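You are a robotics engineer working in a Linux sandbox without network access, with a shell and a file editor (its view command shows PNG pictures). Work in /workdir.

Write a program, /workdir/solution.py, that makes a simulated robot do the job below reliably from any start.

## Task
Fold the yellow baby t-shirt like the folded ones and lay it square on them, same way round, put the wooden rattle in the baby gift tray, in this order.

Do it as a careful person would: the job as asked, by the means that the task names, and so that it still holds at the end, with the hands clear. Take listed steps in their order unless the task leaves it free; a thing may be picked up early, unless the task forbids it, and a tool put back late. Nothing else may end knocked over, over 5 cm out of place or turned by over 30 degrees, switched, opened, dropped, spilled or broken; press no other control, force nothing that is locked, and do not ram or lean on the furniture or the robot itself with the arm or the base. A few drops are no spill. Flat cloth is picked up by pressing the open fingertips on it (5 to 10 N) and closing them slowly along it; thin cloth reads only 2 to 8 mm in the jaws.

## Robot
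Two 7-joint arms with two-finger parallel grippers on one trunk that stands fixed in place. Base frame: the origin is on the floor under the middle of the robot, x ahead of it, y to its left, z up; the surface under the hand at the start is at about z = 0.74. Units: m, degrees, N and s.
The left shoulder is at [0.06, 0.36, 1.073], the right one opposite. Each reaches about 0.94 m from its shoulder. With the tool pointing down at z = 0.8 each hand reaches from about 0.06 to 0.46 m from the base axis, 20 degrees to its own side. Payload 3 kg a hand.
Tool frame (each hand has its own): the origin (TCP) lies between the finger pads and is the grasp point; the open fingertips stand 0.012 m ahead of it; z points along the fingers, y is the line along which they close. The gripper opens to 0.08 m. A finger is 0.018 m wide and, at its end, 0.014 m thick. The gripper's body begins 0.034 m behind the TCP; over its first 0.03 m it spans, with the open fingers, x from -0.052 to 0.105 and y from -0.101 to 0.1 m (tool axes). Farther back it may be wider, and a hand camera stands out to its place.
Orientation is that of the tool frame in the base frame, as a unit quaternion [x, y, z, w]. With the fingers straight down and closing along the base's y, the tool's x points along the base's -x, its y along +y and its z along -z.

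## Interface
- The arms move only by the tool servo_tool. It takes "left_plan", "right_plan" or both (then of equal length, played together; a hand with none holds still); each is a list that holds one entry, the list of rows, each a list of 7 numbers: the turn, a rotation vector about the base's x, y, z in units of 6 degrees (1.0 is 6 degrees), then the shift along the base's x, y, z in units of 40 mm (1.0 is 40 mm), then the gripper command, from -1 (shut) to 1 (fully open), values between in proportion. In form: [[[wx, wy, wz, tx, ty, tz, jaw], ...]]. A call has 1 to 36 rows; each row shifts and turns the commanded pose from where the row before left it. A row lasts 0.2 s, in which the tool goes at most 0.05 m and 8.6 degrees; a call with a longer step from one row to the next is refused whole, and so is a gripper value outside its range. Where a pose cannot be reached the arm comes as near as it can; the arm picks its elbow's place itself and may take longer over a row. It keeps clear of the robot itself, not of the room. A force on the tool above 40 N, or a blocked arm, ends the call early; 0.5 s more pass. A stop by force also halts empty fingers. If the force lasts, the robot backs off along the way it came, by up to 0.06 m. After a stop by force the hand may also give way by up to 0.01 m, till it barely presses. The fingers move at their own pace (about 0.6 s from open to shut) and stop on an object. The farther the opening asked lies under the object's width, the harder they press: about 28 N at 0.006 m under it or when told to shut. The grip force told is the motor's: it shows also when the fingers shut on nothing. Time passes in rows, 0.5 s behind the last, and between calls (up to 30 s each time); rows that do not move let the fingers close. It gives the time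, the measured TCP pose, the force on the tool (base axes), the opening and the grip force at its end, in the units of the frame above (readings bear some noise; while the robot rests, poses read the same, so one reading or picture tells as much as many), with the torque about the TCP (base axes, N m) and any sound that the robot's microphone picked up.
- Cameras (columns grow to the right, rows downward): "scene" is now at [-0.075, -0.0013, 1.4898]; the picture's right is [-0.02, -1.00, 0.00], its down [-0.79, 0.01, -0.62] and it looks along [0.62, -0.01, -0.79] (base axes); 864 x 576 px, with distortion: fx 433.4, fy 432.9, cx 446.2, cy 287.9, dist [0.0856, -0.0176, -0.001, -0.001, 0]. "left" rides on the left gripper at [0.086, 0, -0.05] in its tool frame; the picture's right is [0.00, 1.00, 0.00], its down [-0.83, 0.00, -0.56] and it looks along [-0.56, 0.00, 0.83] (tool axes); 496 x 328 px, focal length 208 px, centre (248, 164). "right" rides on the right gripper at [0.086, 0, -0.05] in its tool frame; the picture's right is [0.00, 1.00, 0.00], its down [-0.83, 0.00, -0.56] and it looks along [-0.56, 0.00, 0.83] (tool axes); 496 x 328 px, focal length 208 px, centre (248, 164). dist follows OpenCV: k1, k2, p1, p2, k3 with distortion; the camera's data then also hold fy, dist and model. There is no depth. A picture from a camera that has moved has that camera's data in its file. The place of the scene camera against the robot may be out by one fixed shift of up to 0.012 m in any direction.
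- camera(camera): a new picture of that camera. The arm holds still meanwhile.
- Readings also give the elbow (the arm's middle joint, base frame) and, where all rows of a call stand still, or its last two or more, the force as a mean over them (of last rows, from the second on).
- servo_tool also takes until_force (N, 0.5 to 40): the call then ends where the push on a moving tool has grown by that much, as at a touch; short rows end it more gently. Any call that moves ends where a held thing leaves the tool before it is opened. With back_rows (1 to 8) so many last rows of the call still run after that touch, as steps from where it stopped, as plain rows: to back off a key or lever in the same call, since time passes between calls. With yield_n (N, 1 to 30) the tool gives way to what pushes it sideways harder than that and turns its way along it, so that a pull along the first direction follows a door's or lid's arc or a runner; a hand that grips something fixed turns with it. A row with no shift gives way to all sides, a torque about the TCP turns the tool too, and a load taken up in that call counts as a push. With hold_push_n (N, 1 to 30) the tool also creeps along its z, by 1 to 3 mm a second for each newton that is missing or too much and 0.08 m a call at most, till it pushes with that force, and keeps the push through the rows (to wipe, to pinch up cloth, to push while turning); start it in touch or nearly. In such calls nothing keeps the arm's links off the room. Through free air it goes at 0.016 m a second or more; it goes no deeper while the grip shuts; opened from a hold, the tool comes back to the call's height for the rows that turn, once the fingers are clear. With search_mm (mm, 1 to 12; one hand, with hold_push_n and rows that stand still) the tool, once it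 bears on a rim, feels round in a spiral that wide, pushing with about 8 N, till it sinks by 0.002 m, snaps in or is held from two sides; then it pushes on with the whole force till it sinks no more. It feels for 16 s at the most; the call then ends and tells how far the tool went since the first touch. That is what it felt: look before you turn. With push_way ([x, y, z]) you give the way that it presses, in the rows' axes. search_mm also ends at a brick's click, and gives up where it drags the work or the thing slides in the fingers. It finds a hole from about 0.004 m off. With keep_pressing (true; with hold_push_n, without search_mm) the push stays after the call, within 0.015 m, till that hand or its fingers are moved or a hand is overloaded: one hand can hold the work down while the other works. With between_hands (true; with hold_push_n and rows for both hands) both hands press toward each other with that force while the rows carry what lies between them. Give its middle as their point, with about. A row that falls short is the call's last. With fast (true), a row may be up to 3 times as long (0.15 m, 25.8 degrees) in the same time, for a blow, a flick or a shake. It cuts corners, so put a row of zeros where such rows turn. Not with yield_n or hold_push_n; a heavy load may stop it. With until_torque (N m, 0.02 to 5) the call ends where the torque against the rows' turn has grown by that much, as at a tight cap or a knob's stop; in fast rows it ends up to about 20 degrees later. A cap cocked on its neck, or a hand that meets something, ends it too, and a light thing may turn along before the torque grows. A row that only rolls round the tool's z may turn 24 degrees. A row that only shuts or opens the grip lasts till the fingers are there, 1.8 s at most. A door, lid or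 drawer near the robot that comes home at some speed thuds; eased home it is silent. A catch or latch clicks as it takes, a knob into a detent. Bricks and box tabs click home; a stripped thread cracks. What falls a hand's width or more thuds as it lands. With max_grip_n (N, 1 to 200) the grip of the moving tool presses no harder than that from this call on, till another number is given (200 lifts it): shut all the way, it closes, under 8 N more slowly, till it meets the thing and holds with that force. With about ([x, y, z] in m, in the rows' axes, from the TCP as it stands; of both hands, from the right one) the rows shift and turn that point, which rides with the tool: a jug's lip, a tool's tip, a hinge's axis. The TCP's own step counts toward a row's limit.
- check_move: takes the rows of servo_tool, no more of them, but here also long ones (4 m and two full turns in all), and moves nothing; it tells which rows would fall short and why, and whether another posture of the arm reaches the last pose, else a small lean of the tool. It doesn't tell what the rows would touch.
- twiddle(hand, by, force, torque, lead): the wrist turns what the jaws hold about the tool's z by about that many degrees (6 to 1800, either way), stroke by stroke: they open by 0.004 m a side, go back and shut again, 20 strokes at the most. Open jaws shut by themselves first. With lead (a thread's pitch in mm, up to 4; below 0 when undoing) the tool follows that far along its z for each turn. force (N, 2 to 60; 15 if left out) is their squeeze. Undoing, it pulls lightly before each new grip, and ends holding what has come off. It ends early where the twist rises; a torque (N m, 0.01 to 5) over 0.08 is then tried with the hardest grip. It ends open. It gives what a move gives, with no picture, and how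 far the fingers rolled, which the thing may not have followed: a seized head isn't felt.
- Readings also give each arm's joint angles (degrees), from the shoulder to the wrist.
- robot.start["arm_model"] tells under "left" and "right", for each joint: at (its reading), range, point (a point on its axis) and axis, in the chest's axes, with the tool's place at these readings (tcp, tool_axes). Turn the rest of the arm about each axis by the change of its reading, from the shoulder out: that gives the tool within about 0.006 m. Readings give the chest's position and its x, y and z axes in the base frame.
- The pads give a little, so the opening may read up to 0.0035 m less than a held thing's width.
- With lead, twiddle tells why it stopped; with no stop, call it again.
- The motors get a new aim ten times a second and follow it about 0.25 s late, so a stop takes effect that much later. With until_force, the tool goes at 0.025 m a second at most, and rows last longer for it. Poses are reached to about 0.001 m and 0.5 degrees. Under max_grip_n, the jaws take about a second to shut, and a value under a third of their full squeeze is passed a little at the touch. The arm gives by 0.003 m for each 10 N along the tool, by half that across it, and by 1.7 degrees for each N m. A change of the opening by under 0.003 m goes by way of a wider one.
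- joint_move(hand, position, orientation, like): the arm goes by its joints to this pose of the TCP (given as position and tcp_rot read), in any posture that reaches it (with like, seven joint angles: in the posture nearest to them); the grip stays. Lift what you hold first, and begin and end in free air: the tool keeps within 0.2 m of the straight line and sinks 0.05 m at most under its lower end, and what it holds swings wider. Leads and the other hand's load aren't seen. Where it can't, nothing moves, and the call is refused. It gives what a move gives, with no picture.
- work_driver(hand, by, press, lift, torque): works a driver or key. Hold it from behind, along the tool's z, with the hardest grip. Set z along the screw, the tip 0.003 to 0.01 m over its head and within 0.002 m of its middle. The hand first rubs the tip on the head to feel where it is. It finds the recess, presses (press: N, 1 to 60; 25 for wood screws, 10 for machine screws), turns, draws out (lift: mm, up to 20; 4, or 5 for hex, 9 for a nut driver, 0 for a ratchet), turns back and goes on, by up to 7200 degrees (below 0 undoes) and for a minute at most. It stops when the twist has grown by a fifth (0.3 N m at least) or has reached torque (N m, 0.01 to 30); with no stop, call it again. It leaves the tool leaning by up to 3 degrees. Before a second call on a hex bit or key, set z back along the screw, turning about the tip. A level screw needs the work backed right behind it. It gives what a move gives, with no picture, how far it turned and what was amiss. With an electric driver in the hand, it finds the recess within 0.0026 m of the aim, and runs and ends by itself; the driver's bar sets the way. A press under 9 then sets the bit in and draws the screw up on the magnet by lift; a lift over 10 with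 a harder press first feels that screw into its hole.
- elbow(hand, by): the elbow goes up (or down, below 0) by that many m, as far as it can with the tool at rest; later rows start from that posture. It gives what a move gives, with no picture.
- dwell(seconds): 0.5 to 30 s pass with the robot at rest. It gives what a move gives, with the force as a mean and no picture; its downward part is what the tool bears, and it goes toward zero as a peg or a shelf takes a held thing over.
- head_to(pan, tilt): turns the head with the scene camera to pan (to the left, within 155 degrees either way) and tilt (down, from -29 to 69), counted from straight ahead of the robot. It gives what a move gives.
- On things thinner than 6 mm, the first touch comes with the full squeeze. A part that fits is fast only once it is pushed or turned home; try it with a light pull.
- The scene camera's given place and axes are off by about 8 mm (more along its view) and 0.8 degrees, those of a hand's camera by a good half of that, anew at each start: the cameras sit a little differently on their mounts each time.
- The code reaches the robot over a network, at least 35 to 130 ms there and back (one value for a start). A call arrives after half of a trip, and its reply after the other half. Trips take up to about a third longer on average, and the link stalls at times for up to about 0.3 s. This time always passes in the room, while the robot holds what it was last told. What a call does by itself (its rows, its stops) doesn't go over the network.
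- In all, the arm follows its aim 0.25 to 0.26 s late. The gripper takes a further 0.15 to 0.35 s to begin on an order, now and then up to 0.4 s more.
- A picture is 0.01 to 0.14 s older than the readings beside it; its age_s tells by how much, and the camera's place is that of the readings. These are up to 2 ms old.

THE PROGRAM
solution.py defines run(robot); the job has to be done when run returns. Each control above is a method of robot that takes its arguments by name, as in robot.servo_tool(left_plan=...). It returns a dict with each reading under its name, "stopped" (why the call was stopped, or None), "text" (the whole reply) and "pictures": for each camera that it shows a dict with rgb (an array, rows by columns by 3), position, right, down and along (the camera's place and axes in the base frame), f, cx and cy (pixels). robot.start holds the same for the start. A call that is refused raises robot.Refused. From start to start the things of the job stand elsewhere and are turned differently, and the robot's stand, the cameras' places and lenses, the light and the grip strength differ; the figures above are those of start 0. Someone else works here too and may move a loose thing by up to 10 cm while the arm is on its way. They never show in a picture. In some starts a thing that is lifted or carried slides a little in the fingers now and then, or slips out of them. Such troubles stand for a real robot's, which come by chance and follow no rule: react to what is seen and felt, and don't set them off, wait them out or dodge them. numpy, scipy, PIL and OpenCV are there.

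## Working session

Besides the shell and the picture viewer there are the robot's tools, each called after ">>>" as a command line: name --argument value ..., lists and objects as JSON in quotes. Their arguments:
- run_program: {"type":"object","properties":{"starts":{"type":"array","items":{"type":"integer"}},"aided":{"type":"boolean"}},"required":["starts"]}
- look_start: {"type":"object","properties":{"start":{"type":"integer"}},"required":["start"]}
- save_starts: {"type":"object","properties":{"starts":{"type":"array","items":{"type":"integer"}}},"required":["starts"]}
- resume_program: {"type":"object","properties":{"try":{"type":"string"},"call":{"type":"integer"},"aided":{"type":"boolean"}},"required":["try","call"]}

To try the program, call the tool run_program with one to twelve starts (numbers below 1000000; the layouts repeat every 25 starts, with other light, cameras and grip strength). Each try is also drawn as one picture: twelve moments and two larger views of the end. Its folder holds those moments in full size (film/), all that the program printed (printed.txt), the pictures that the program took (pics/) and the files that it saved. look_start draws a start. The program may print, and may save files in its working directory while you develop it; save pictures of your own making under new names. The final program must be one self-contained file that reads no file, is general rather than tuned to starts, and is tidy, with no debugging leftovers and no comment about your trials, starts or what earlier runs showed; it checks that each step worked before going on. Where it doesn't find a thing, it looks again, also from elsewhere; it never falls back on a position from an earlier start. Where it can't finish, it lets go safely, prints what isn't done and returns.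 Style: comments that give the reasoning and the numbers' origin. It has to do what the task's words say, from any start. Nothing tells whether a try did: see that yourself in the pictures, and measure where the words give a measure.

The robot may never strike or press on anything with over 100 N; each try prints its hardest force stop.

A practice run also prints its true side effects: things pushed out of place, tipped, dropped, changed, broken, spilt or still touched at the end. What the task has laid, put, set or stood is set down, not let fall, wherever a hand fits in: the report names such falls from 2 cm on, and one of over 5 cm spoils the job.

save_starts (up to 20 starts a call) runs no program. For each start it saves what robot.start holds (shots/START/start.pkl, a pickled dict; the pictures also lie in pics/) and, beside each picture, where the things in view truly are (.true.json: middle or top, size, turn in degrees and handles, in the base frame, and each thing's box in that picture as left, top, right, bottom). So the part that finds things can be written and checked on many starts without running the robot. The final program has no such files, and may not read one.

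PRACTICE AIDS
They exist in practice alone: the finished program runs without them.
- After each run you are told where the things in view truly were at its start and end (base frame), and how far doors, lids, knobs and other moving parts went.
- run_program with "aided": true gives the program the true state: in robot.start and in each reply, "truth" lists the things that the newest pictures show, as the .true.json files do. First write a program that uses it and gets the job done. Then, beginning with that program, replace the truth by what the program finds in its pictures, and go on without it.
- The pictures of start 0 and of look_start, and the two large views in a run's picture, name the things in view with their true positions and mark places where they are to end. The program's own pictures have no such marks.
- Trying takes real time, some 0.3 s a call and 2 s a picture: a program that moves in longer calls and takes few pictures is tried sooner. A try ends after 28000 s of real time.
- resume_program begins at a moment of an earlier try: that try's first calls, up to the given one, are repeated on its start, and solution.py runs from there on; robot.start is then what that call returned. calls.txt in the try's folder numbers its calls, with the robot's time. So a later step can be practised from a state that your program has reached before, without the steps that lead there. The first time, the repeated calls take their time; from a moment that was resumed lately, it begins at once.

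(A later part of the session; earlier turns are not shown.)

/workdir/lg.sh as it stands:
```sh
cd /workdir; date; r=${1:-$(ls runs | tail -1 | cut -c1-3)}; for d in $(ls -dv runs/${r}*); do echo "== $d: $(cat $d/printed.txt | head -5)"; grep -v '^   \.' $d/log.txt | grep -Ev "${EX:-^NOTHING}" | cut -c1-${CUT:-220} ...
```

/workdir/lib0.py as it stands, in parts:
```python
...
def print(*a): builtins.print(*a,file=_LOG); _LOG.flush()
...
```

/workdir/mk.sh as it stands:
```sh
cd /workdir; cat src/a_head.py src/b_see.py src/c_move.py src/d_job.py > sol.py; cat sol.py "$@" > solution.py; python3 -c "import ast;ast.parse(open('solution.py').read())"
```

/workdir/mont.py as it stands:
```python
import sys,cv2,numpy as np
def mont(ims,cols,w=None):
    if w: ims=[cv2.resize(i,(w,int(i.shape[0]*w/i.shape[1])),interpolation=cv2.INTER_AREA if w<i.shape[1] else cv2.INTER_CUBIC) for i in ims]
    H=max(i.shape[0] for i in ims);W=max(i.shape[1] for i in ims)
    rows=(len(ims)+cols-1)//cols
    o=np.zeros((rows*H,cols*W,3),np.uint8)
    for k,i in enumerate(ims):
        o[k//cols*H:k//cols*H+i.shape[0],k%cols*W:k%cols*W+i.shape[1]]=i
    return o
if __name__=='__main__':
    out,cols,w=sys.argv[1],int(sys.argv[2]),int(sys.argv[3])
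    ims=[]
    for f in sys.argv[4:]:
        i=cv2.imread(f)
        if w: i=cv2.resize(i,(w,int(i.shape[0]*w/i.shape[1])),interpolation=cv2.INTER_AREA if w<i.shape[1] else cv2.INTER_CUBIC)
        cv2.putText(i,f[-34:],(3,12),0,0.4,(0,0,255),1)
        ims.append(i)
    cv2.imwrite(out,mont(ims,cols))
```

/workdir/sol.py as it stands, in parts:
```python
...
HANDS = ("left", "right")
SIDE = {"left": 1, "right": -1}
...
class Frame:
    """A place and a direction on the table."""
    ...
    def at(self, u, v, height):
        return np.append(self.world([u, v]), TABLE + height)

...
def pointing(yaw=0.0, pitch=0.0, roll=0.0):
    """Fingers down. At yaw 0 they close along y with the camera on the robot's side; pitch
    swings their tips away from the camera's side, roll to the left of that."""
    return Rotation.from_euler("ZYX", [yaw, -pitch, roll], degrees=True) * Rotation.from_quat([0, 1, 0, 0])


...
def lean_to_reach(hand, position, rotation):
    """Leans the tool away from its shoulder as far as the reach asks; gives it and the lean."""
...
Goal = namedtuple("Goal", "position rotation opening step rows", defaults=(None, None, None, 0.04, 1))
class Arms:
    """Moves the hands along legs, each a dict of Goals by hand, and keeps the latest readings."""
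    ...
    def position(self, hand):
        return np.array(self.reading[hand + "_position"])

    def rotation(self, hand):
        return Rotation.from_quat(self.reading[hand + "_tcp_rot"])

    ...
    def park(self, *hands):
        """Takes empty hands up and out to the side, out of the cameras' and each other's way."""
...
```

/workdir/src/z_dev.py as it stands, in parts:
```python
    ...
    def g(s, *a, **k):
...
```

View /workdir/v/c.jpg

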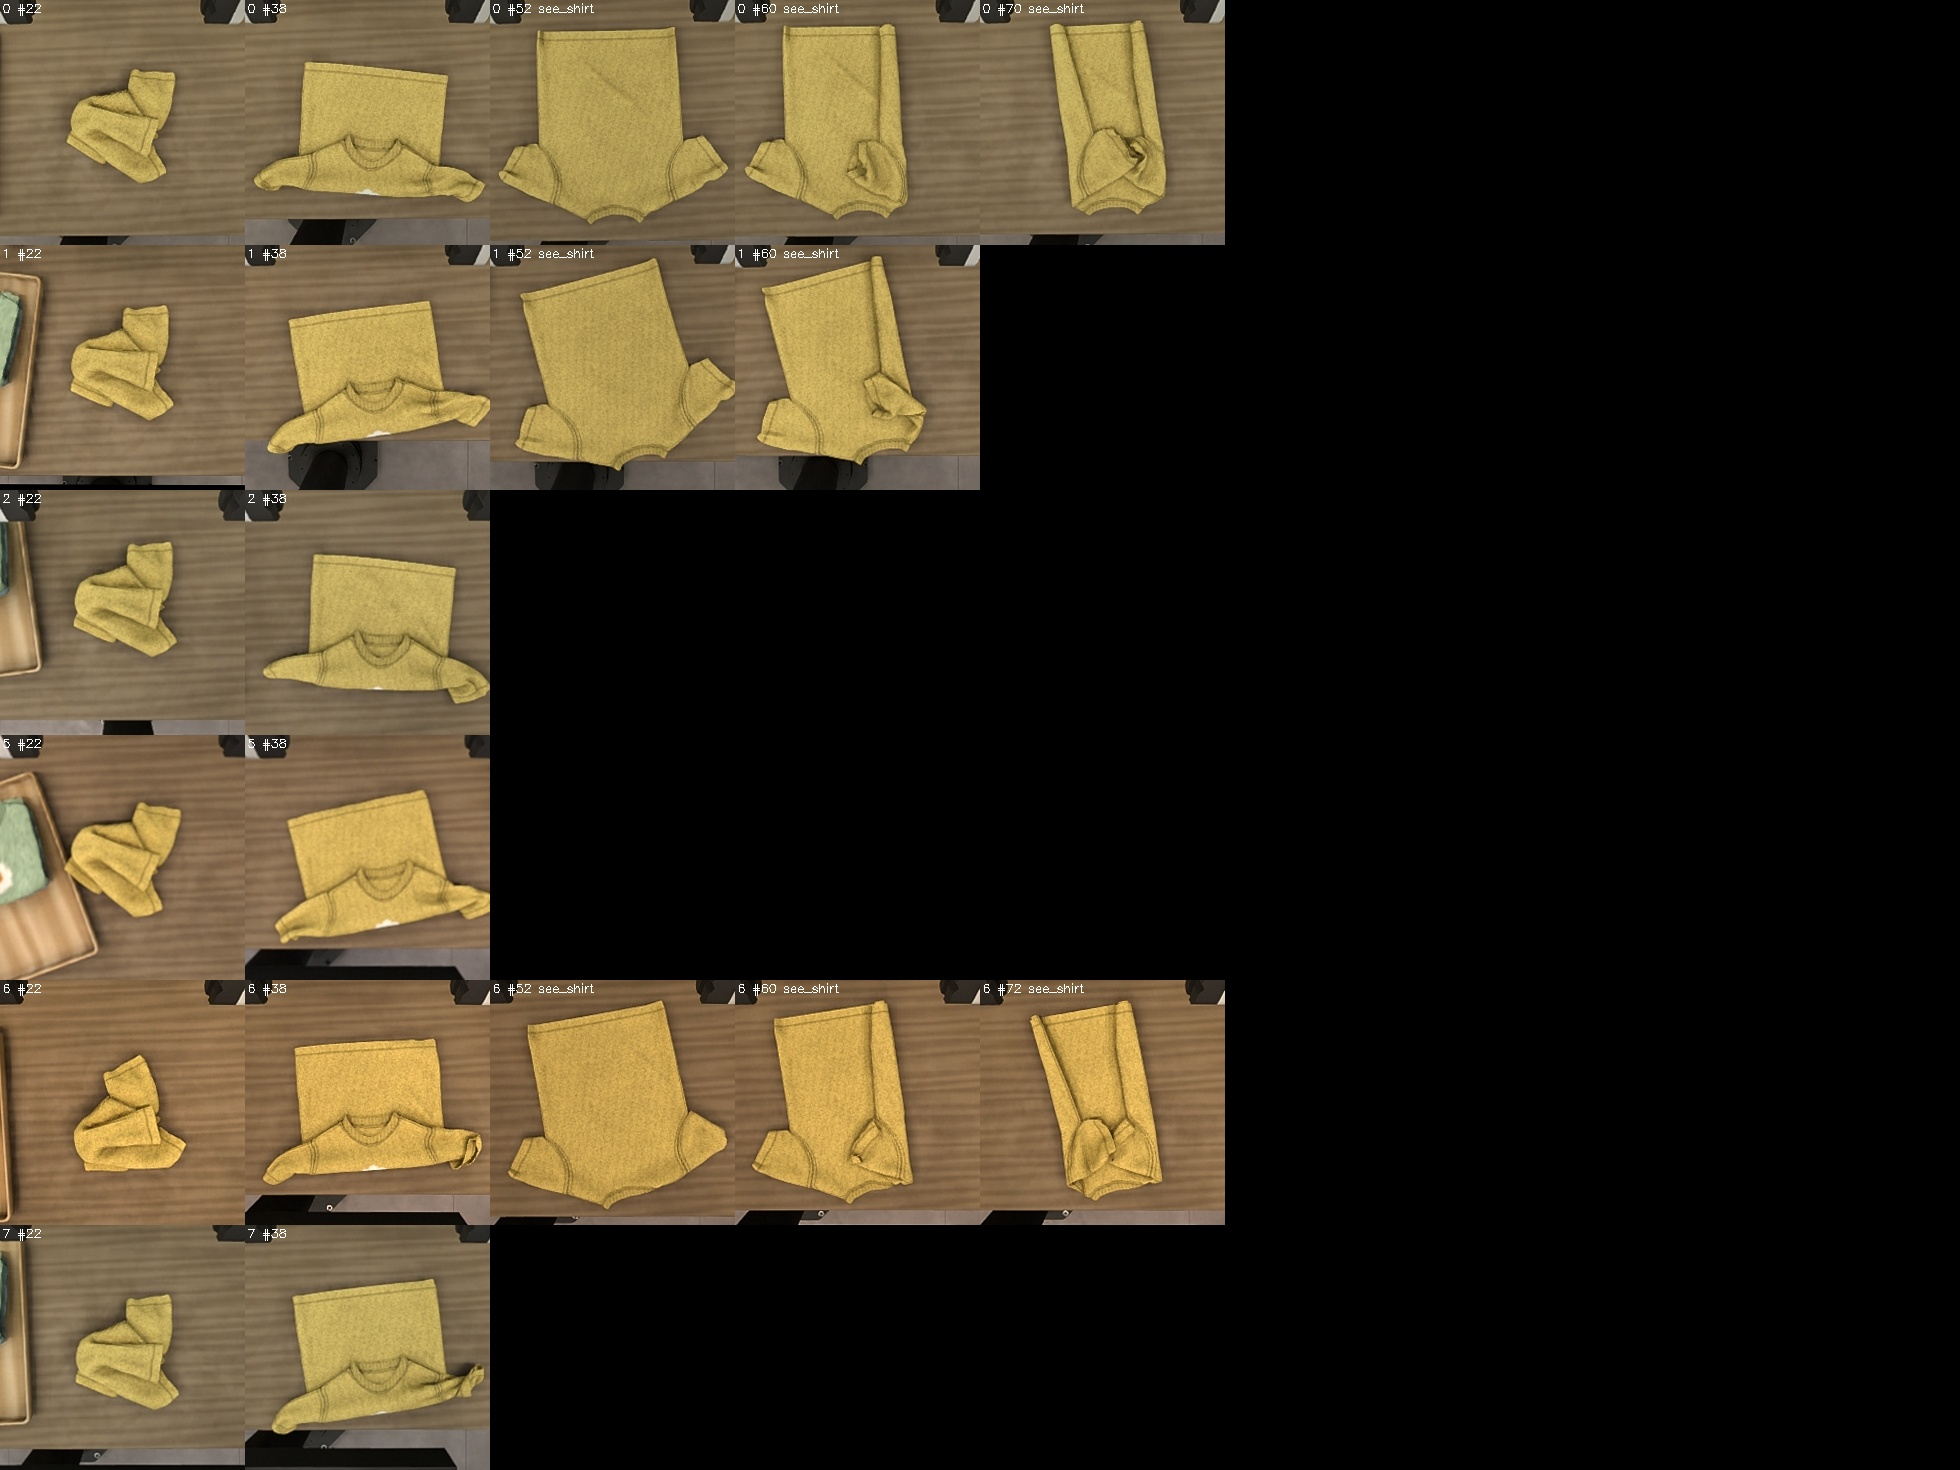

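```bash
cd /workdir; grep -E '^   \. (7[3-8]) ' runs/023_start0/log.txt | cut -c1-260; grep -E '^   \. (7[5-9]|8.) ' runs/023_start6/log.txt| cut -c1-260;  grep -E '^   \. (4[3-8]) ' runs/023_start7/log.txt| cut -c1-260; grep -E '^   \. (6[4-9]) ' runs/023_start1/log.txt| cut -c1-260; grep -E '^   \. (4[1-4]) ' runs/023_start5/log.txt| cut -c1-260;  grep -E '^   \. (4[3-9]) ' runs/023_start2/log.txt| cut -c1-260; python3 rep.py - 245 'lies_open:scene'; ls runs/023_start1/film
```

```text
   . 73 t 148.2 fold_up/pinch | l [ 0.656 -0.095  0.774] F[-0.7, 0.2, -1.0] w0.0326 g0.0 q[39, 56, -4, 79, 18, 39, -63] | r [ 0.661 -0.247  0.777] F[-0.6, -0.1, 0.2] w0.0318 g0.0 q[18, 38, -8, 111, 30, 33, -108]
   . 74 t 149.1 fold_up/pinch | l [ 0.656 -0.096  0.763] F[-0.6, 0.4, 0.3] w0.0326 g0.0 q[39, 58, -4, 78, 18, 38, -63] | r [ 0.662 -0.246  0.762] F[-0.3, 0.2, -0.1] w0.0318 g0.1 q[17, 40, -7, 110, 31, 32, -109]
   . 75 t 151.8 fold_up/pinch | l [ 0.657 -0.098  0.757] F[-0.2, 1.2, 7.8] w0.0033 g28.2 q[39, 59, -3, 77, 18, 39, -63] | r [ 0.662 -0.245  0.756] F[-1.0, -1.3, 7.7] w0.0029 g27.8 q[17, 41, -7, 110, 31, 31, -109]
   . 76 t 157.3 fold_up | l [ 0.388 -0.132  0.801] F[0.0, 0.5, -0.6] w0.0033 g28.2 q[50, 31, 6, 124, 9, 16, -40] | r [ 0.386 -0.259  0.796] F[1.0, -0.4, 0.2] w0.0023 g27.5 q[-67, 30, 60, 160, -65, 16, -39]
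   . 77 t 160.0  | l [ 0.39  -0.134  0.764] F[-0.5, -0.5, 3.4] w0.0033 g27.9 q[50, 36, 6, 122, 8, 13, -40]
   . 78 t 162.4  | r [ 0.388 -0.259  0.764] F[0.3, 1.0, 1.4] w0.0023 g28.0 q[-55, 34, 47, 156, -76, 14, -30]
   . 75 t 156.2 fold_up/pinch | l [ 0.576 -0.173  0.776] F[-0.3, 0.5, 0.3] w0.0322 g0.0 q[33, 55, 14, 84, -9, 34, -32] | r [ 0.605 -0.335  0.776] F[-0.1, -0.4, -0.2] w0.0324 g0.0 q[-5, 31, 6, 125, 17, 27, -115]
   . 76 t 157.0 fold_up/pinch | l [ 0.577 -0.173  0.764] F[-0.5, 0.6, -0.1] w0.0322 g0.0 q[33, 56, 14, 83, -9, 33, -33] | r [ 0.607 -0.334  0.763] F[0.4, -0.6, -0.4] w0.0324 g0.0 q[-5, 33, 6, 124, 16, 26, -114]
   . 77 t 159.3 fold_up/pinch | l [ 0.578 -0.175  0.758] F[-2.2, 1.5, 8.8] w0.0026 g37.8 q[33, 58, 14, 82, -9, 33, -32] | r [ 0.607 -0.333  0.757] F[-1.0, 0.1, 8.9] w0.0028 g38.5 q[-5, 34, 6, 123, 16, 25, -114]
   . 78 t 163.1 fold_up | l [ 0.398 -0.241  0.845] F[-0.2, 0.1, -0.3] w0.0027 g38.5 q[21, 49, 43, 100, -44, 39, 6] | r [ 0.411 -0.367  0.842] F[0.1, 0.3, 0.2] w0.0028 g38.1 q[-10, -1, 8, 162, 28, 24, -127]
   . 79 t 163.8  | l [ 0.398 -0.241  0.84 ] F[0.0, 0.5, 0.7] w0.0027 g37.8 q[22, 49, 43, 100, -45, 38, 6] | r [ 0.411 -0.367  0.84 ] F[-0.3, 0.2, 0.8] w0.0028 g37.9 q[-10, -1, 8, 162, 28, 24, -128]
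   . 80 t 168.0  | l [ 0.399 -0.241  0.765] F[-1.2, 0.1, 1.8] w0.0027 g38.2 q[26, 56, 37, 96, -49, 33, 8]
   . 81 t 172.4  | r [ 0.412 -0.368  0.766] F[0.9, -0.5, 2.5] w0.0028 g38.4 q[-30, 18, 26, 159, 21, 8, -126]
   . 82 t 173.9  | l [ 0.398 -0.241  0.765] F[-0.3, -0.6, 1.6] w0.0298 g0.1 q[26, 56, 37, 96, -49, 33, 8] | r [ 0.412 -0.367  0.766] F[-1.0, -0.3, 1.3] w0.0298 g0.1 q[-30, 18, 26, 159, 21, 8, -126]
   . 83 t 175.1  | l [ 0.399 -0.24   0.841] F[-0.5, -0.8, -0.3] w0.0298 g0.0 q[22, 48, 42, 100, -43, 38, 5] | r [ 0.411 -0.367  0.868] F[-0.3, 0.5, -0.7] w0.0298 g0.2 q[-33, -8, 32, 162, 30, 30, -128]
   . 43 t 72.4 lay_out/pinch | l [ 0.467 -0.202  0.756] F[-1.0, 0.2, 6.7] w0.0025 g29.2 q[36, 52, 20, 93, -35, 34, 84] | r [ 0.498 -0.443  0.756] F[-1.1, 0.8, 7.8] w0.0022 g29.0 q[-15, 25, 7, 146, 30, 6, -46]
   . 44 t 76.9 lay_out | l [ 0.555 -0.163  1.104] F[0.0, -1.4, -1.0] w0.0025 g28.8 q[21, 30, 33, 78, -13, 69, 66] | r [ 0.61  -0.405  1.106] F[-0.5, 1.5, -0.1] w0.0022 g29.3 q[-6, 1, -1, 112, 8, 70, -23]
   . 45 t 81.0 lay_out | l [ 0.272 -0.231  0.84 ] F[-0.2, -0.6, -0.1] w0.0025 g29.1 q[42, 34, 28, 115, -28, 30, 102] | r [ 0.331 -0.469  0.841] F[-0.9, 1.1, -0.4] w0.0022 g28.8 q[-11, -9, -12, 172, 12, 22, -48]
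   . 46 t 84.1 lay_out | l [ 0.215 -0.247  1.119] F[0.6, -1.1, -0.4] w0.0025 g29.0 q[37, 10, 42, 104, -8, 61, 94] | r [ 0.27  -0.486  1.12 ] F[-1.1, 0.6, -0.3] w0.0022 g28.6 q[-22, -56, -10, 156, -2, 86, -40]
   . 47 t 85.8 lay_out | l [ 0.207 -0.246  1.098] F[0.9, -1.2, 0.4] w0.0025 g28.6 q[37, 10, 42, 107, -8, 58, 95] | r [ 0.262 -0.487  1.08 ] F[-0.8, 1.2, 0.2] w0.0022 g29.0 q[-22, -58, -12, 162, -5, 81, -40]
   . 48 t 89.2  | l [ 0.208 -0.247  0.926] F[0.2, -0.8, 0.3] w0.0025 g29.4 q[41, 25, 37, 116, -24, 38, 105] | r [ 0.262 -0.486  0.926] F[-0.5, 0.6, -0.4] w0.0022 g29.6 q[15, -75, -68, 174, -58, 78, -6]
   . 64 t 118.8 fold_side/pinch | l [ 0.448 -0.01   0.764] F[-0.8, -0.4, -0.7] w0.0301 g0.0 q[25, 33, 16, 127, -23, 22, 46]
   . 65 t 121.8 fold_side/pinch | l [ 0.449 -0.011  0.755] F[-0.3, -0.5, 8.4] w0.0009 g41.1 q[26, 34, 15, 127, -23, 21, 47]
   . 66 t 125.2 fold_side | l [ 0.485 -0.196  0.765] F[0.0, 0.9, -1.3] w0.0003 g32.4 q[47, 65, 8, 60, -5, 75, 98]
   . 67 t 126.8  | l [ 0.485 -0.196  0.766] F[1.4, 0.5, 1.2] w0.03 g0.0 q[47, 64, 8, 60, -5, 75, 98] | r [ 0.45  -0.497  1.041] F[-0.3, 0.1, 0.8] w0.0798 g0.1 q[19, -26, -36, 145, -18, 58, -5]
   . 68 t 128.2  | l [ 0.483 -0.196  0.9  ] F[0.0, -0.7, -0.3] w0.0299 g0.1 q[47, 52, 8, 62, -4, 85, 98]
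   . 69 t 132.4  | l [0.451 0.502 1.039] F[-0.2, -0.2, -0.6] w0.0797 g0.0 q[10, -23, -29, 145, -13, 57, -10]
   . 41 t 69.8 lay_out/pinch | l [ 0.461 -0.169  0.775] F[0.3, -0.5, 0.1] w0.0398 g0.1 q[43, 44, 10, 104, -22, 28, 81] | r [ 0.512 -0.409  0.774] F[0.0, 1.3, 0.7] w0.0399 g0.0 q[-7, 22, 3, 145, 29, 9, -44]
   . 42 t 70.7 lay_out/pinch | l [ 0.458 -0.171  0.764] F[0.2, -0.6, -0.4] w0.0398 g0.1 q[44, 45, 9, 103, -22, 28, 82] | r [ 0.511 -0.408  0.762] F[0.1, -0.8, -0.7] w0.0399 g0.0 q[-9, 24, 6, 145, 30, 7, -46]
   . 43 t 73.1 lay_out/pinch | l [ 0.46  -0.172  0.754] F[-0.7, 2.6, 8.8] w0.0001 g21.3 q[44, 46, 9, 102, -22, 28, 82] | r [ 0.512 -0.407  0.756] F[-1.5, 0.4, 8.1] w0.0029 g28.5 q[-9, 26, 6, 144, 30, 6, -47]
   . 44 t 73.9  | r [ 0.512 -0.406  0.757] F[0.0, -0.7, 0.4] w0.0029 g28.0 q[-9, 26, 6, 144, 30, 6, -46]
   . 43 t 67.4 lay_out/pinch | l [0.592 0.014 0.755] F[-1.9, 1.2, 7.6] w0.0021 g30.7 q[11, 45, 21, 109, -32, 25, 48] | r [ 0.568 -0.226  0.756] F[-1.9, 1.4, 7.9] w0.0023 g31.1 q[13, 31, 2, 134, 4, 8, 16]
   . 44 t 72.0 lay_out | l [0.689 0.043 1.106] F[-0.2, -1.0, 0.1] w0.0021 g31.1 q[-3, 30, 38, 79, -12, 73, 33] | r [ 0.691 -0.202  1.105] F[-0.1, 0.8, -0.3] w0.0023 g30.9 q[8, 16, 5, 93, 7, 70, 10]
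   . 45 t 76.2 lay_out | l [0.399 0.041 0.842] F[0.4, -1.1, -0.3] w0.0021 g30.7 q[-1, 15, 40, 147, -12, 16, 48] | r [ 0.398 -0.205  0.843] F[0.4, 1.1, -0.7] w0.0023 g30.7 q[14, 0, 12, 162, 28, 15, 0]
   . 46 t 79.2 lay_out | l [0.342 0.046 1.117] F[-0.5, -1.2, -0.1] w0.0021 g31.3 q[0, -36, 40, 139, 31, 69, 23] | r [ 0.341 -0.203  1.118] F[-0.4, 0.7, 0.0] w0.0023 g30.7 q[13, -47, 10, 153, 16, 71, 15]
   . 47 t 83.6 lay_out | l [0.679 0.041 0.778] F[1.2, -1.3, 0.2] w0.0022 g31.1 q[1, 53, 29, 92, -25, 39, 38] | r [ 0.678 -0.203  0.775] F[-0.1, 1.1, 0.2] w0.0023 g31.2 q[8, 41, 6, 107, 7, 31, 6]
   . 49 t 87.0 lay_out | l [0.689 0.045 1.109] F[0.1, -0.3, -0.9] w0.0022 g30.9 q[-5, 30, 40, 79, -13, 73, 34] | r [ 0.69  -0.203  1.111] F[0.7, 1.5, -1.4] w0.0023 g31.0 q[7, 16, 6, 93, 6, 70, 10]
00_0s.png
01_15s.png
02_22s.png
03_28s.png
04_39s.png
05_54s.png
06_66s.png
07_80s.png
08_91s.png
09_112s.png
10_125s.png
11_132s.pngTraceback (most recent call last):
  File "/workdir/rep.py", line 35, in <module>
    cv2.imwrite('v/c.jpg',np.vstack(rows))
                          ~~~~~~~~~^^^^^^
    return _nx.concatenate(arrs, 0, dtype=dtype, casting=casting)
           ~~~~~~~~~~~~~~~^^^^^^^^^^^^^^^^^^^^^^^^^^^^^^^^^^^^^^^
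ValueError: need at least one array to concatenate
```

View /workdir/v/c.jpg

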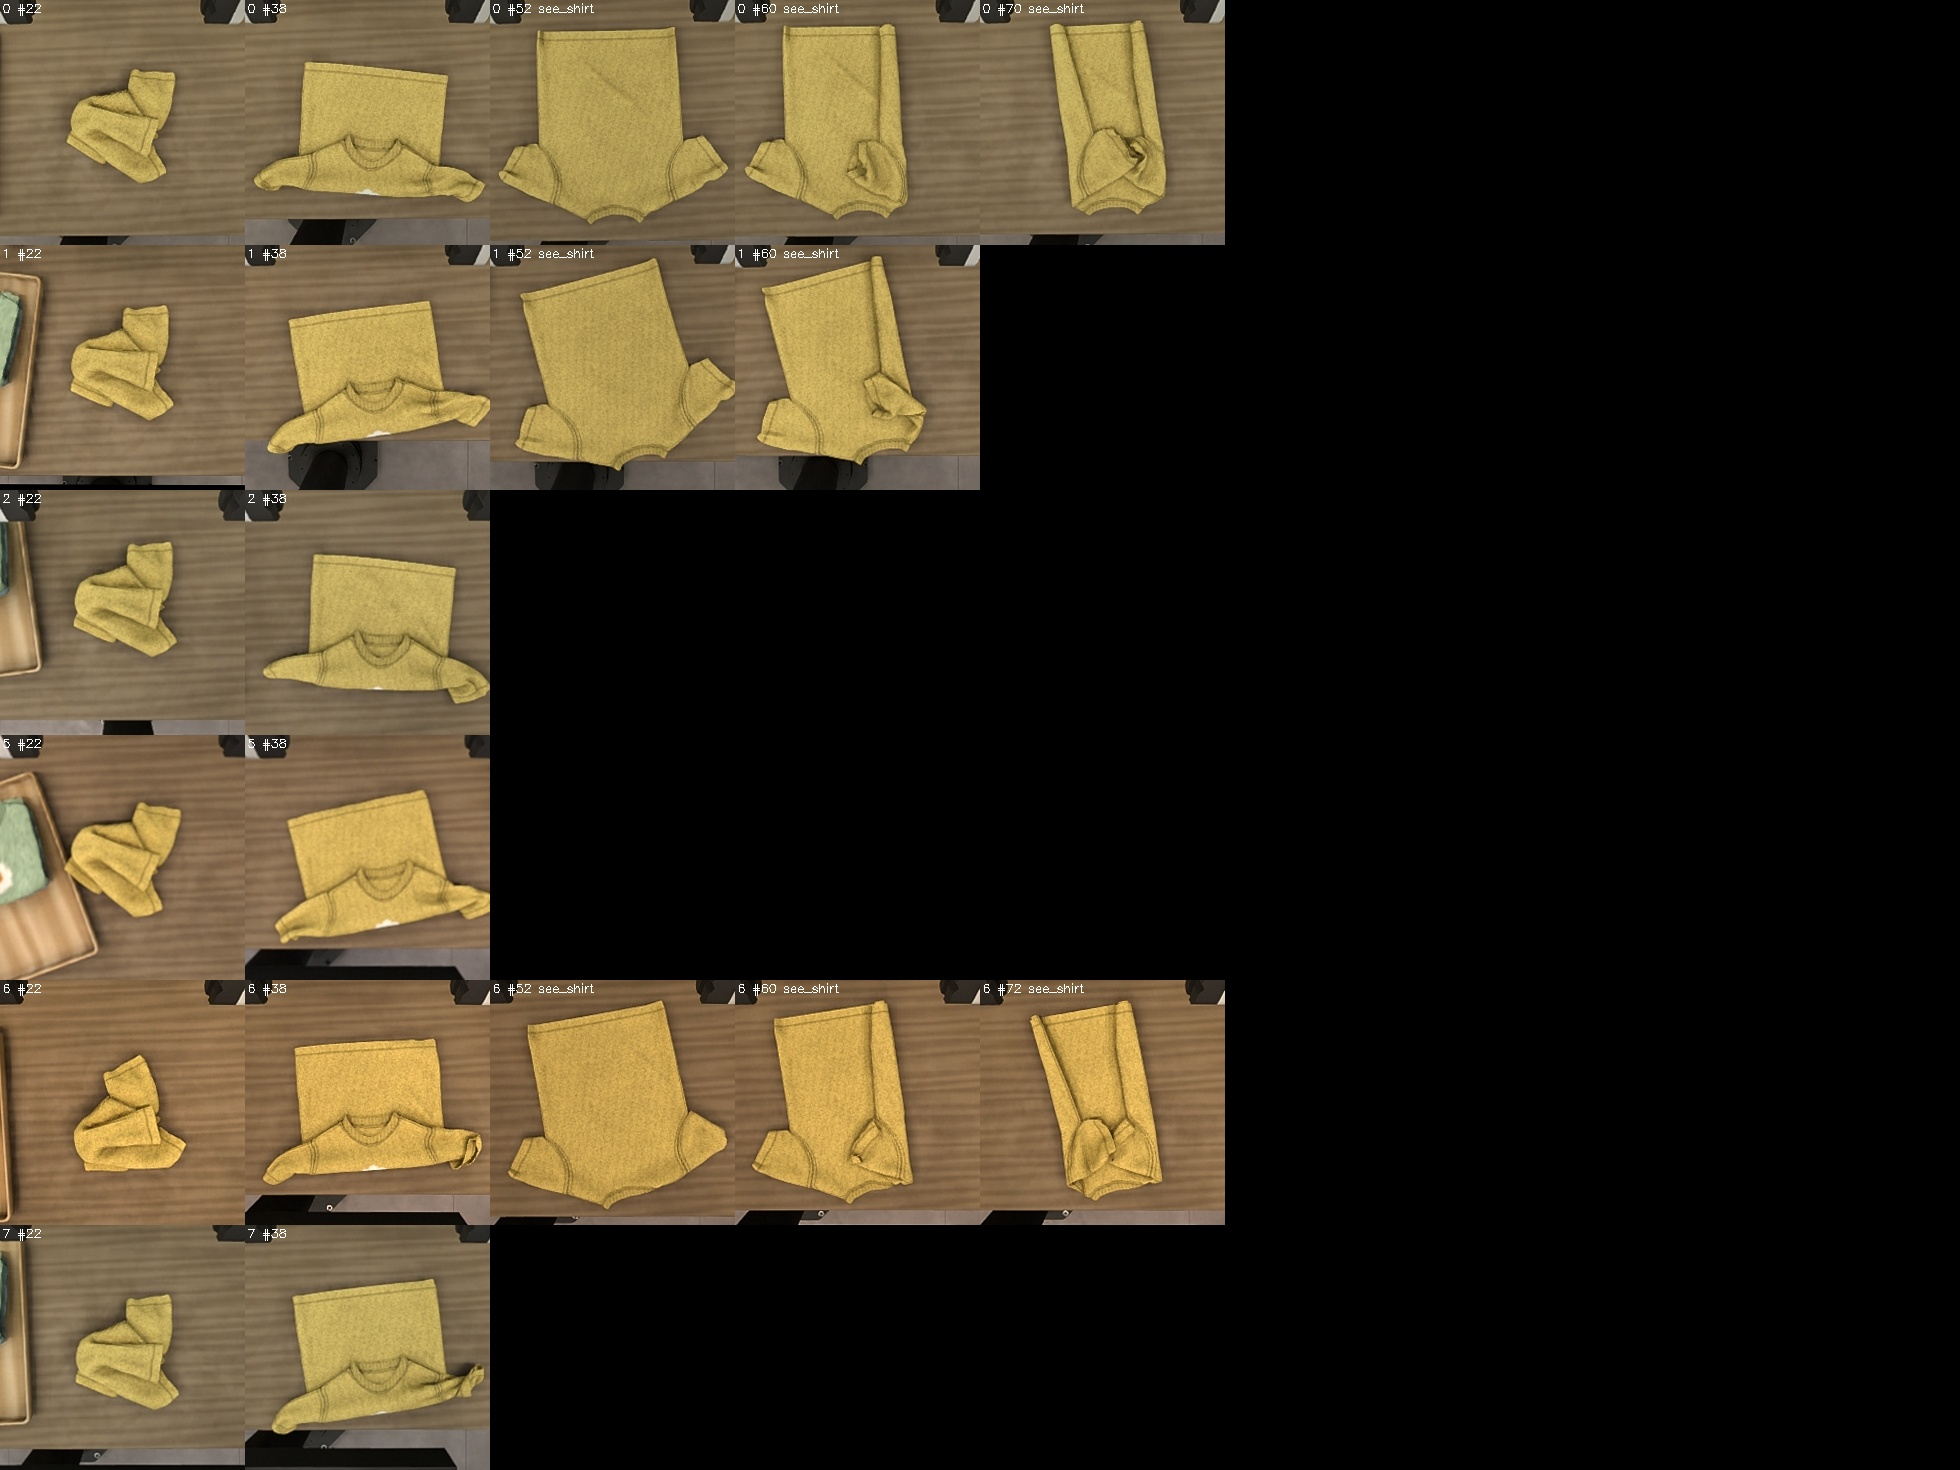

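View /workdir/runs/023_start1/film.png

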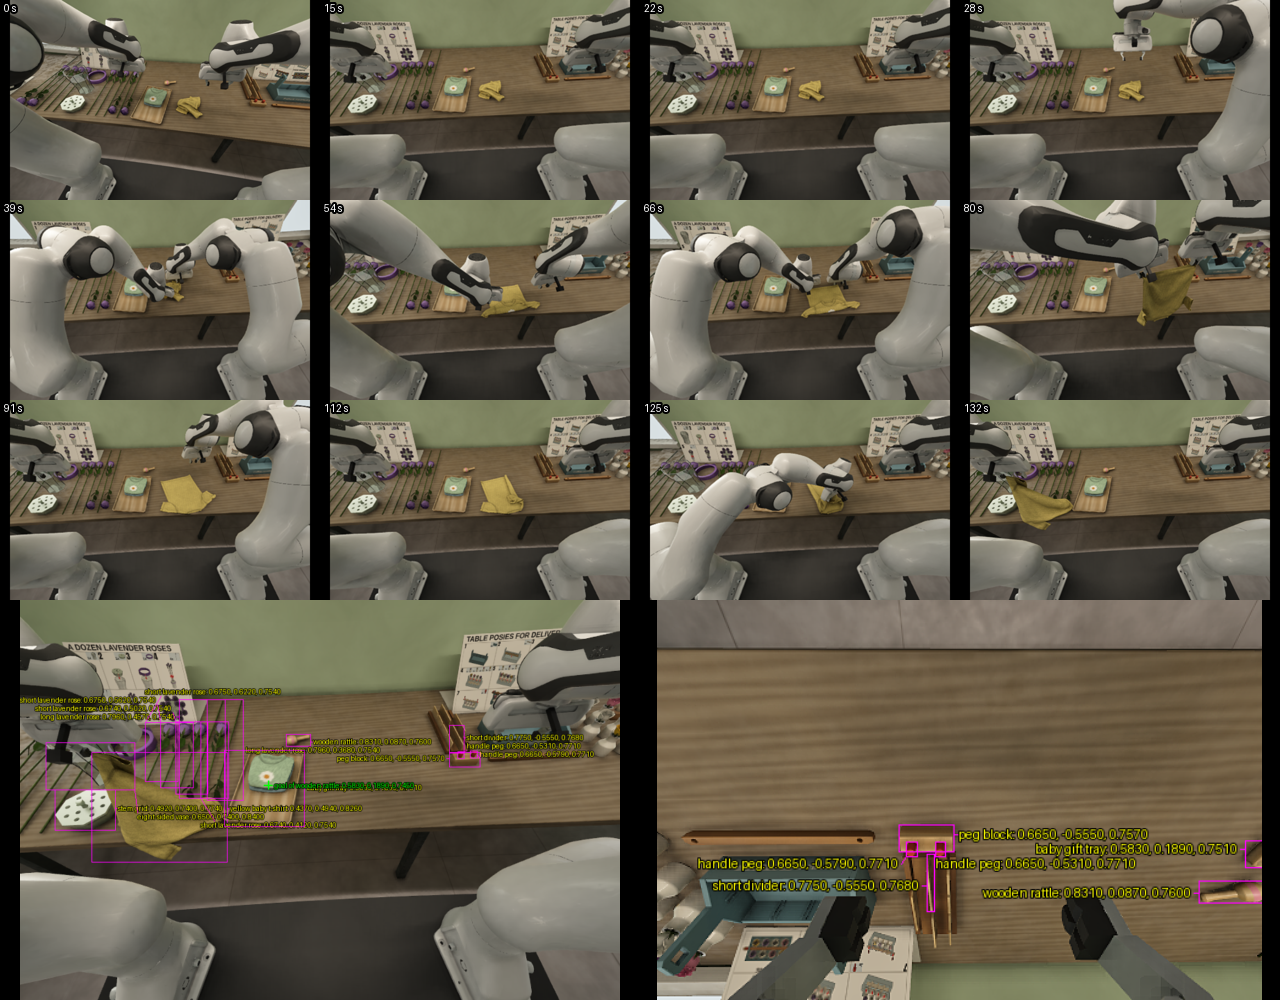

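```bash
cd /workdir; sed -i 's|^if __name__==.__main__.:|&\n    import os; os.system("rm -f v/c.jpg")|' rep.py; python3 rep.py - 245 'lay_out:scene' 2,6 ; python3 - <<'E'
import cv2,numpy as np
a=cv2.imread('v/c.jpg'); f=cv2.imread('runs/023_start1/film/11_132s.png'); g=cv2.imread('runs/023_start1/film/10_125s.png'); print(f.shape,a.shape)
h,w=f.shape[:2]
c=cv2.resize(f[int(h*.25):int(h*.55),0:int(w*.3)],(600,400),interpolation=cv2.INTER_CUBIC)
d=cv2.resize(g[int(h*.3):int(h*.6),int(w*.45):int(w*.75)],(600,400),interpolation=cv2.INTER_CUBIC)
o=np.zeros((645,1715,3),np.uint8); o[:245,:1470]=a[:245,:1470]; o[:245,1470:]=a[245:490,:245]; o[245:,:600]=np.clip(c*1.6,0,255); o[245:,600:1200]=np.clip(d*1.5,0,255)
cv2.imwrite('v/c.jpg',o)
E
```

```text
(400, 640, 3) (490, 1960, 3)
```

View /workdir/v/c.jpg

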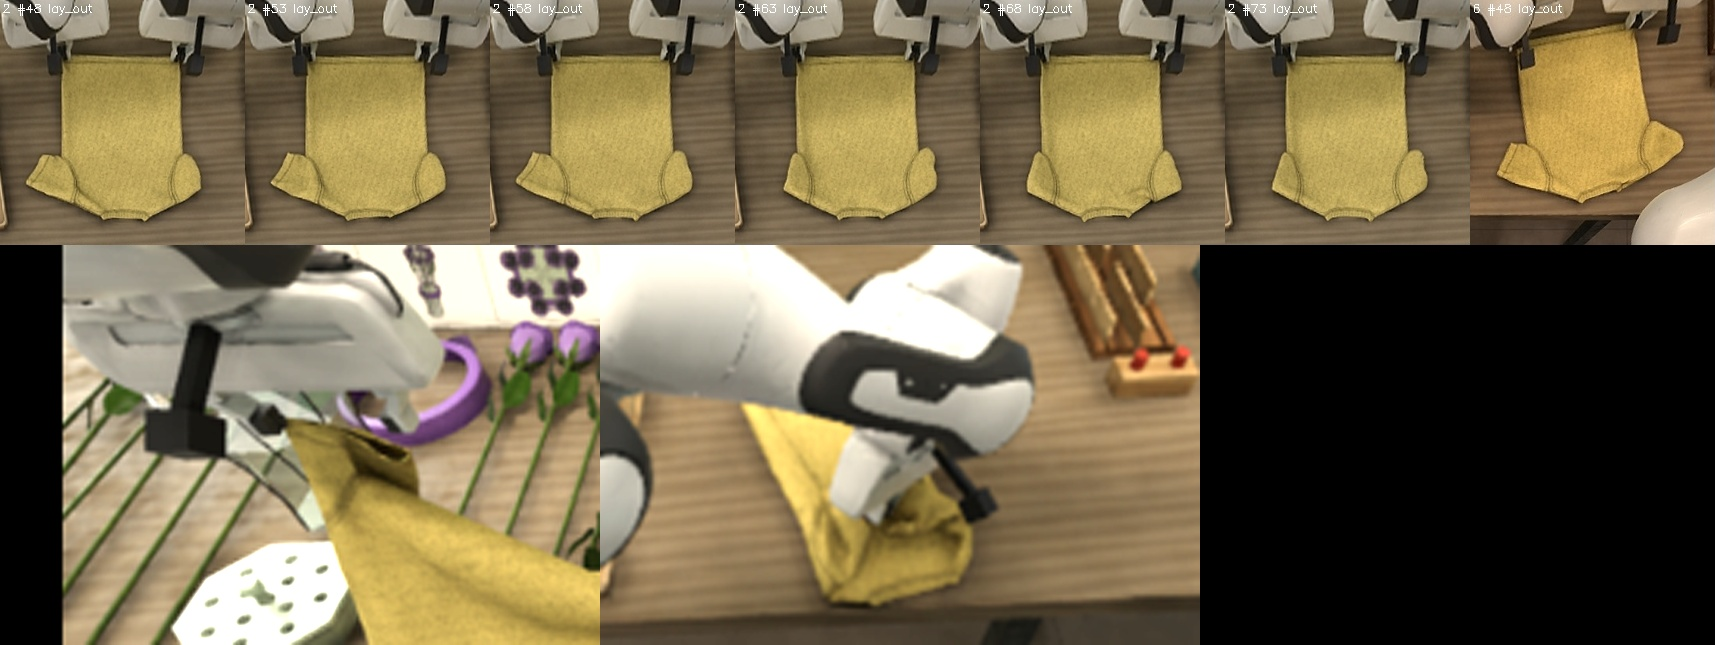

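```bash
cd /workdir; cat > k1.py <<'E'

import time
def rows_of(arms, legs):
    now={h:(arms.position(h),arms.rotation(h)) for h in HANDS}; rows={h:[] for h in HANDS}
    for leg in legs:
        for h in HANDS:
            g=leg[h]; R=lean_to_reach(h,g.position,g.rotation)[0]
            rows[h].append(np.append((R*now[h][1].inv()).as_rotvec(degrees=True)/6,(g.position-now[h][0])/0.04).tolist()+[-0.3]); now[h]=(g.position,R)
    return {h+'_plan':[rows[h]] for h in HANDS}
def run(robot):
    arms=Arms(robot); arms.park(); L=open('log.txt','w')
    def pair(frame,u,height,leans,half=0.063,lean=0):
        return {h:Goal(frame.at(u,SIDE[h]*half,height),pointing(frame.angle-90*SIDE[h],l,SIDE[h]*lean)) for h,l in zip(HANDS,leans)}
    import re
    first=True
    for b in [(0.33,-0.19,2),(0.37,-0.19,2),(0.33,-0.32,12),(0.37,-0.32,15),(0.34,-0.37,15),(0.34,-0.39,25),(0.38,-0.39,25)]:
        f=Frame(b[:2],b[2])
        for leans in [(11,11),(20,11),(25,5),(30,0),(30,8),(38,0)]:
            legs=[pair(f,0.3,0.2,leans,0.19),pair(f,0.335,0.1,leans),pair(f,0.335,0.015,leans),pair(f,0.26,0.11,leans),pair(f,0.16,0.115,leans),pair(f,0.06,0.06,leans),pair(f,0.025,0.032,leans),pair(f,0,0.037,leans),pair(f,0.01,0.16,leans,0.08)]
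            t=time.time(); r=robot.check_move(**rows_of(arms,legs))
            if first: print(r.keys(), r['text'],file=L); first=False
            print(b,leans,'extra',lean_to_reach('left',*legs[2]['left'][:2])[1],round(time.time()-t,1),' ; '.join(re.findall(r'row \d+:[^)]*?short by [\d.]+',r['text'])[:2]).replace('the arm would ',''),file=L,flush=True)
E
bash mk.sh k1.py
```

```text
(no output)
```

>>> run_program --starts '[0]' --aided true

```text
start 0: the program ran to its end; ended at 7 s after 43 calls; force stops 0; side effects: none; picture: runs/024_start0/film.png
truly, at the start (base frame, m): yellow baby t-shirt middle [0.489, -0.143, 0.761], its own corners (two of the hem, then the upper outer ends) [[0.415, -0.211, 0.742], [0.467, -0.204, 0.761], [0.567, -0.237, 0.743], [0.467, -0.045, 0.741]], the middle of its top edge [0.569, -0.186, 0.748], 26% lying open; wooden rattle middle [0.734, 0.141, 0.76], turned -70.0 degrees; tray top [0.482, 0.197, 0.745], turned -91.0 degrees; folded baby t-shirt middle [0.537, 0.195, 0.775], turned -90.0 degrees; long lavender rose middle [0.696, 0.368, 0.754], turned 180.0 degrees; folded baby t-shirt middle [0.537, 0.194, 0.755], turned -91.0 degrees; short lavender rose middle [0.574, 0.412, 0.754], turned 0.0 degrees; long lavender rose middle [0.696, 0.457, 0.754], turned 180.0 degrees; baby gift tray middle [0.482, 0.197, 0.751], turned -91.0 degrees; handle peg middle [0.565, -0.531, 0.771], turned -90.0 degrees; short lavender rose middle [0.574, 0.502, 0.754], turned 0.0 degrees; peg block middle [0.565, -0.555, 0.757], turned -90.0 degrees; handle peg middle [0.565, -0.579, 0.771], turned -90.0 degrees; short divider middle [0.675, -0.555, 0.768], turned 0.0 degrees; long divider middle [0.75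, -0.519, 0.768], turned 0.0 degrees; short lavender rose middle [0.575, 0.562, 0.754], turned 0.0 degrees
truly, at the end (base frame, m): yellow baby t-shirt middle [0.489, -0.143, 0.761], its own corners (two of the hem, then the upper outer ends) [[0.415, -0.211, 0.742], [0.467, -0.204, 0.761], [0.567, -0.237, 0.743], [0.467, -0.045, 0.741]], the middle of its top edge [0.569, -0.186, 0.748], 26% lying open; wooden rattle middle [0.734, 0.141, 0.76], turned -70.0 degrees; tray top [0.482, 0.197, 0.745], turned -91.0 degrees; handle peg middle [0.565, -0.531, 0.771], turned -90.0 degrees; handle peg middle [0.565, -0.579, 0.771], turned -90.0 degrees; long lavender rose middle [0.696, 0.457, 0.754], turned 180.0 degrees; peg block middle [0.565, -0.555, 0.757], turned -90.0 degrees; long lavender rose middle [0.696, 0.368, 0.754], turned 180.0 degrees; eight-sided vase middle [0.55, 0.74, 0.84], turned -68.0 degrees; short divider middle [0.675, -0.555, 0.768], turned 0.0 degrees; short lavender rose middle [0.574, 0.502, 0.754], turned 0.0 degrees; short lavender rose middle [0.575, 0.562, 0.754], turned 0.0 degrees; stem grid middle [0.392, 0.74, 0.774], turned -68.0 degrees; short lavender rose middle [0.574, 0.412, 0.754], turned 0.0 degrees; short lavender rose middle [0.575, 0.622, 0.754], turned 0.0 degrees; long divider middle [0.75, -0.519, 0.768], turned 0.0 degrees
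```

```bash
cd /workdir; CUT=600 bash lg.sh
```

```text
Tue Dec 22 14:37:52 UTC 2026
== runs/024_start0: 
dict_keys(['stopped', 'text', 'left hand would fall short', 'truth', 'pictures']) left hand would fall short: row 6, 7 (row 6: the arm would meet the other arm; short by 0.008 m and 0.0 degrees; another posture of the arm reaches the last pose)
(0.33, -0.19, 2) (11, 11) extra 0 1.2 row 6: meet the other arm; short by 0.008
(0.33, -0.19, 2) (20, 11) extra 0 0.3 
(0.33, -0.19, 2) (25, 5) extra 0 0.7 
(0.33, -0.19, 2) (30, 0) extra 0 0.7 
(0.33, -0.19, 2) (30, 8) extra 0 0.3 
(0.33, -0.19, 2) (38, 0) extra 0 0.3 
(0.37, -0.19, 2) (11, 11) extra 4 1.1 row 7: meet the other arm; short by 0.027
(0.37, -0.19, 2) (20, 11) extra 0 0.3 
(0.37, -0.19, 2) (25, 5) extra 0 0.3 
(0.37, -0.19, 2) (30, 0) extra 0 0.7 
(0.37, -0.19, 2) (30, 8) extra 0 0.3 
(0.37, -0.19, 2) (38, 0) extra 0 0.3 
(0.33, -0.32, 12) (11, 11) extra 2 0.9 row 5: meet the other arm; short by 0.027
(0.33, -0.32, 12) (20, 11) extra 0 0.3 
(0.33, -0.32, 12) (25, 5) extra 0 0.2 
(0.33, -0.32, 12) (30, 0) extra 0 1.2 row 9: meet the other arm; short by 0.026
(0.33, -0.32, 12) (30, 8) extra 0 0.2 
(0.33, -0.32, 12) (38, 0) extra 0 1.3 
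(0.37, -0.32, 15) (11, 11) extra 7 0.9 row 5: meet the other arm; short by 0.014
(0.37, -0.32, 15) (20, 11) extra 0 0.2 
(0.37, -0.32, 15) (25, 5) extra 0 0.3 
(0.37, -0.32, 15) (30, 0) extra 0 0.2 
(0.37, -0.32, 15) (30, 8) extra 0 0.3 
(0.37, -0.32, 15) (38, 0) extra 0 0.3 
(0.34, -0.37, 15) (11, 11) extra 12 1.1 row 4: meet the other arm; short by 0.011
(0.34, -0.37, 15) (20, 11) extra 4 0.2 
(0.34, -0.37, 15) (25, 5) extra 0 0.8 
(0.34, -0.37, 15) (30, 0) extra 0 0.2 
(0.34, -0.37, 15) (30, 8) extra 0 0.3 
(0.34, -0.37, 15) (38, 0) extra 0 0.5 
(0.34, -0.39, 25) (11, 11) extra 0 1.3 row 2: meet the other arm; short by 0.011
(0.34, -0.39, 25) (20, 11) extra 0 0.3 
(0.34, -0.39, 25) (25, 5) extra 0 0.3 
(0.34, -0.39, 25) (30, 0) extra 0 0.2 
(0.34, -0.39, 25) (30, 8) extra 0 0.3 
(0.34, -0.39, 25) (38, 0) extra 0 0.8 
(0.38, -0.39, 25) (11, 11) extra 5 1.2 row 4: meet the other arm; short by 0.061
(0.38, -0.39, 25) (20, 11) extra 0 0.2 
(0.38, -0.39, 25) (25, 5) extra 0 0.2 
(0.38, -0.39, 25) (30, 0) extra 0 0.3 
(0.38, -0.39, 25) (30, 8) extra 0 0.3 
(0.38, -0.39, 25) (38, 0) extra 0 0.2 
```

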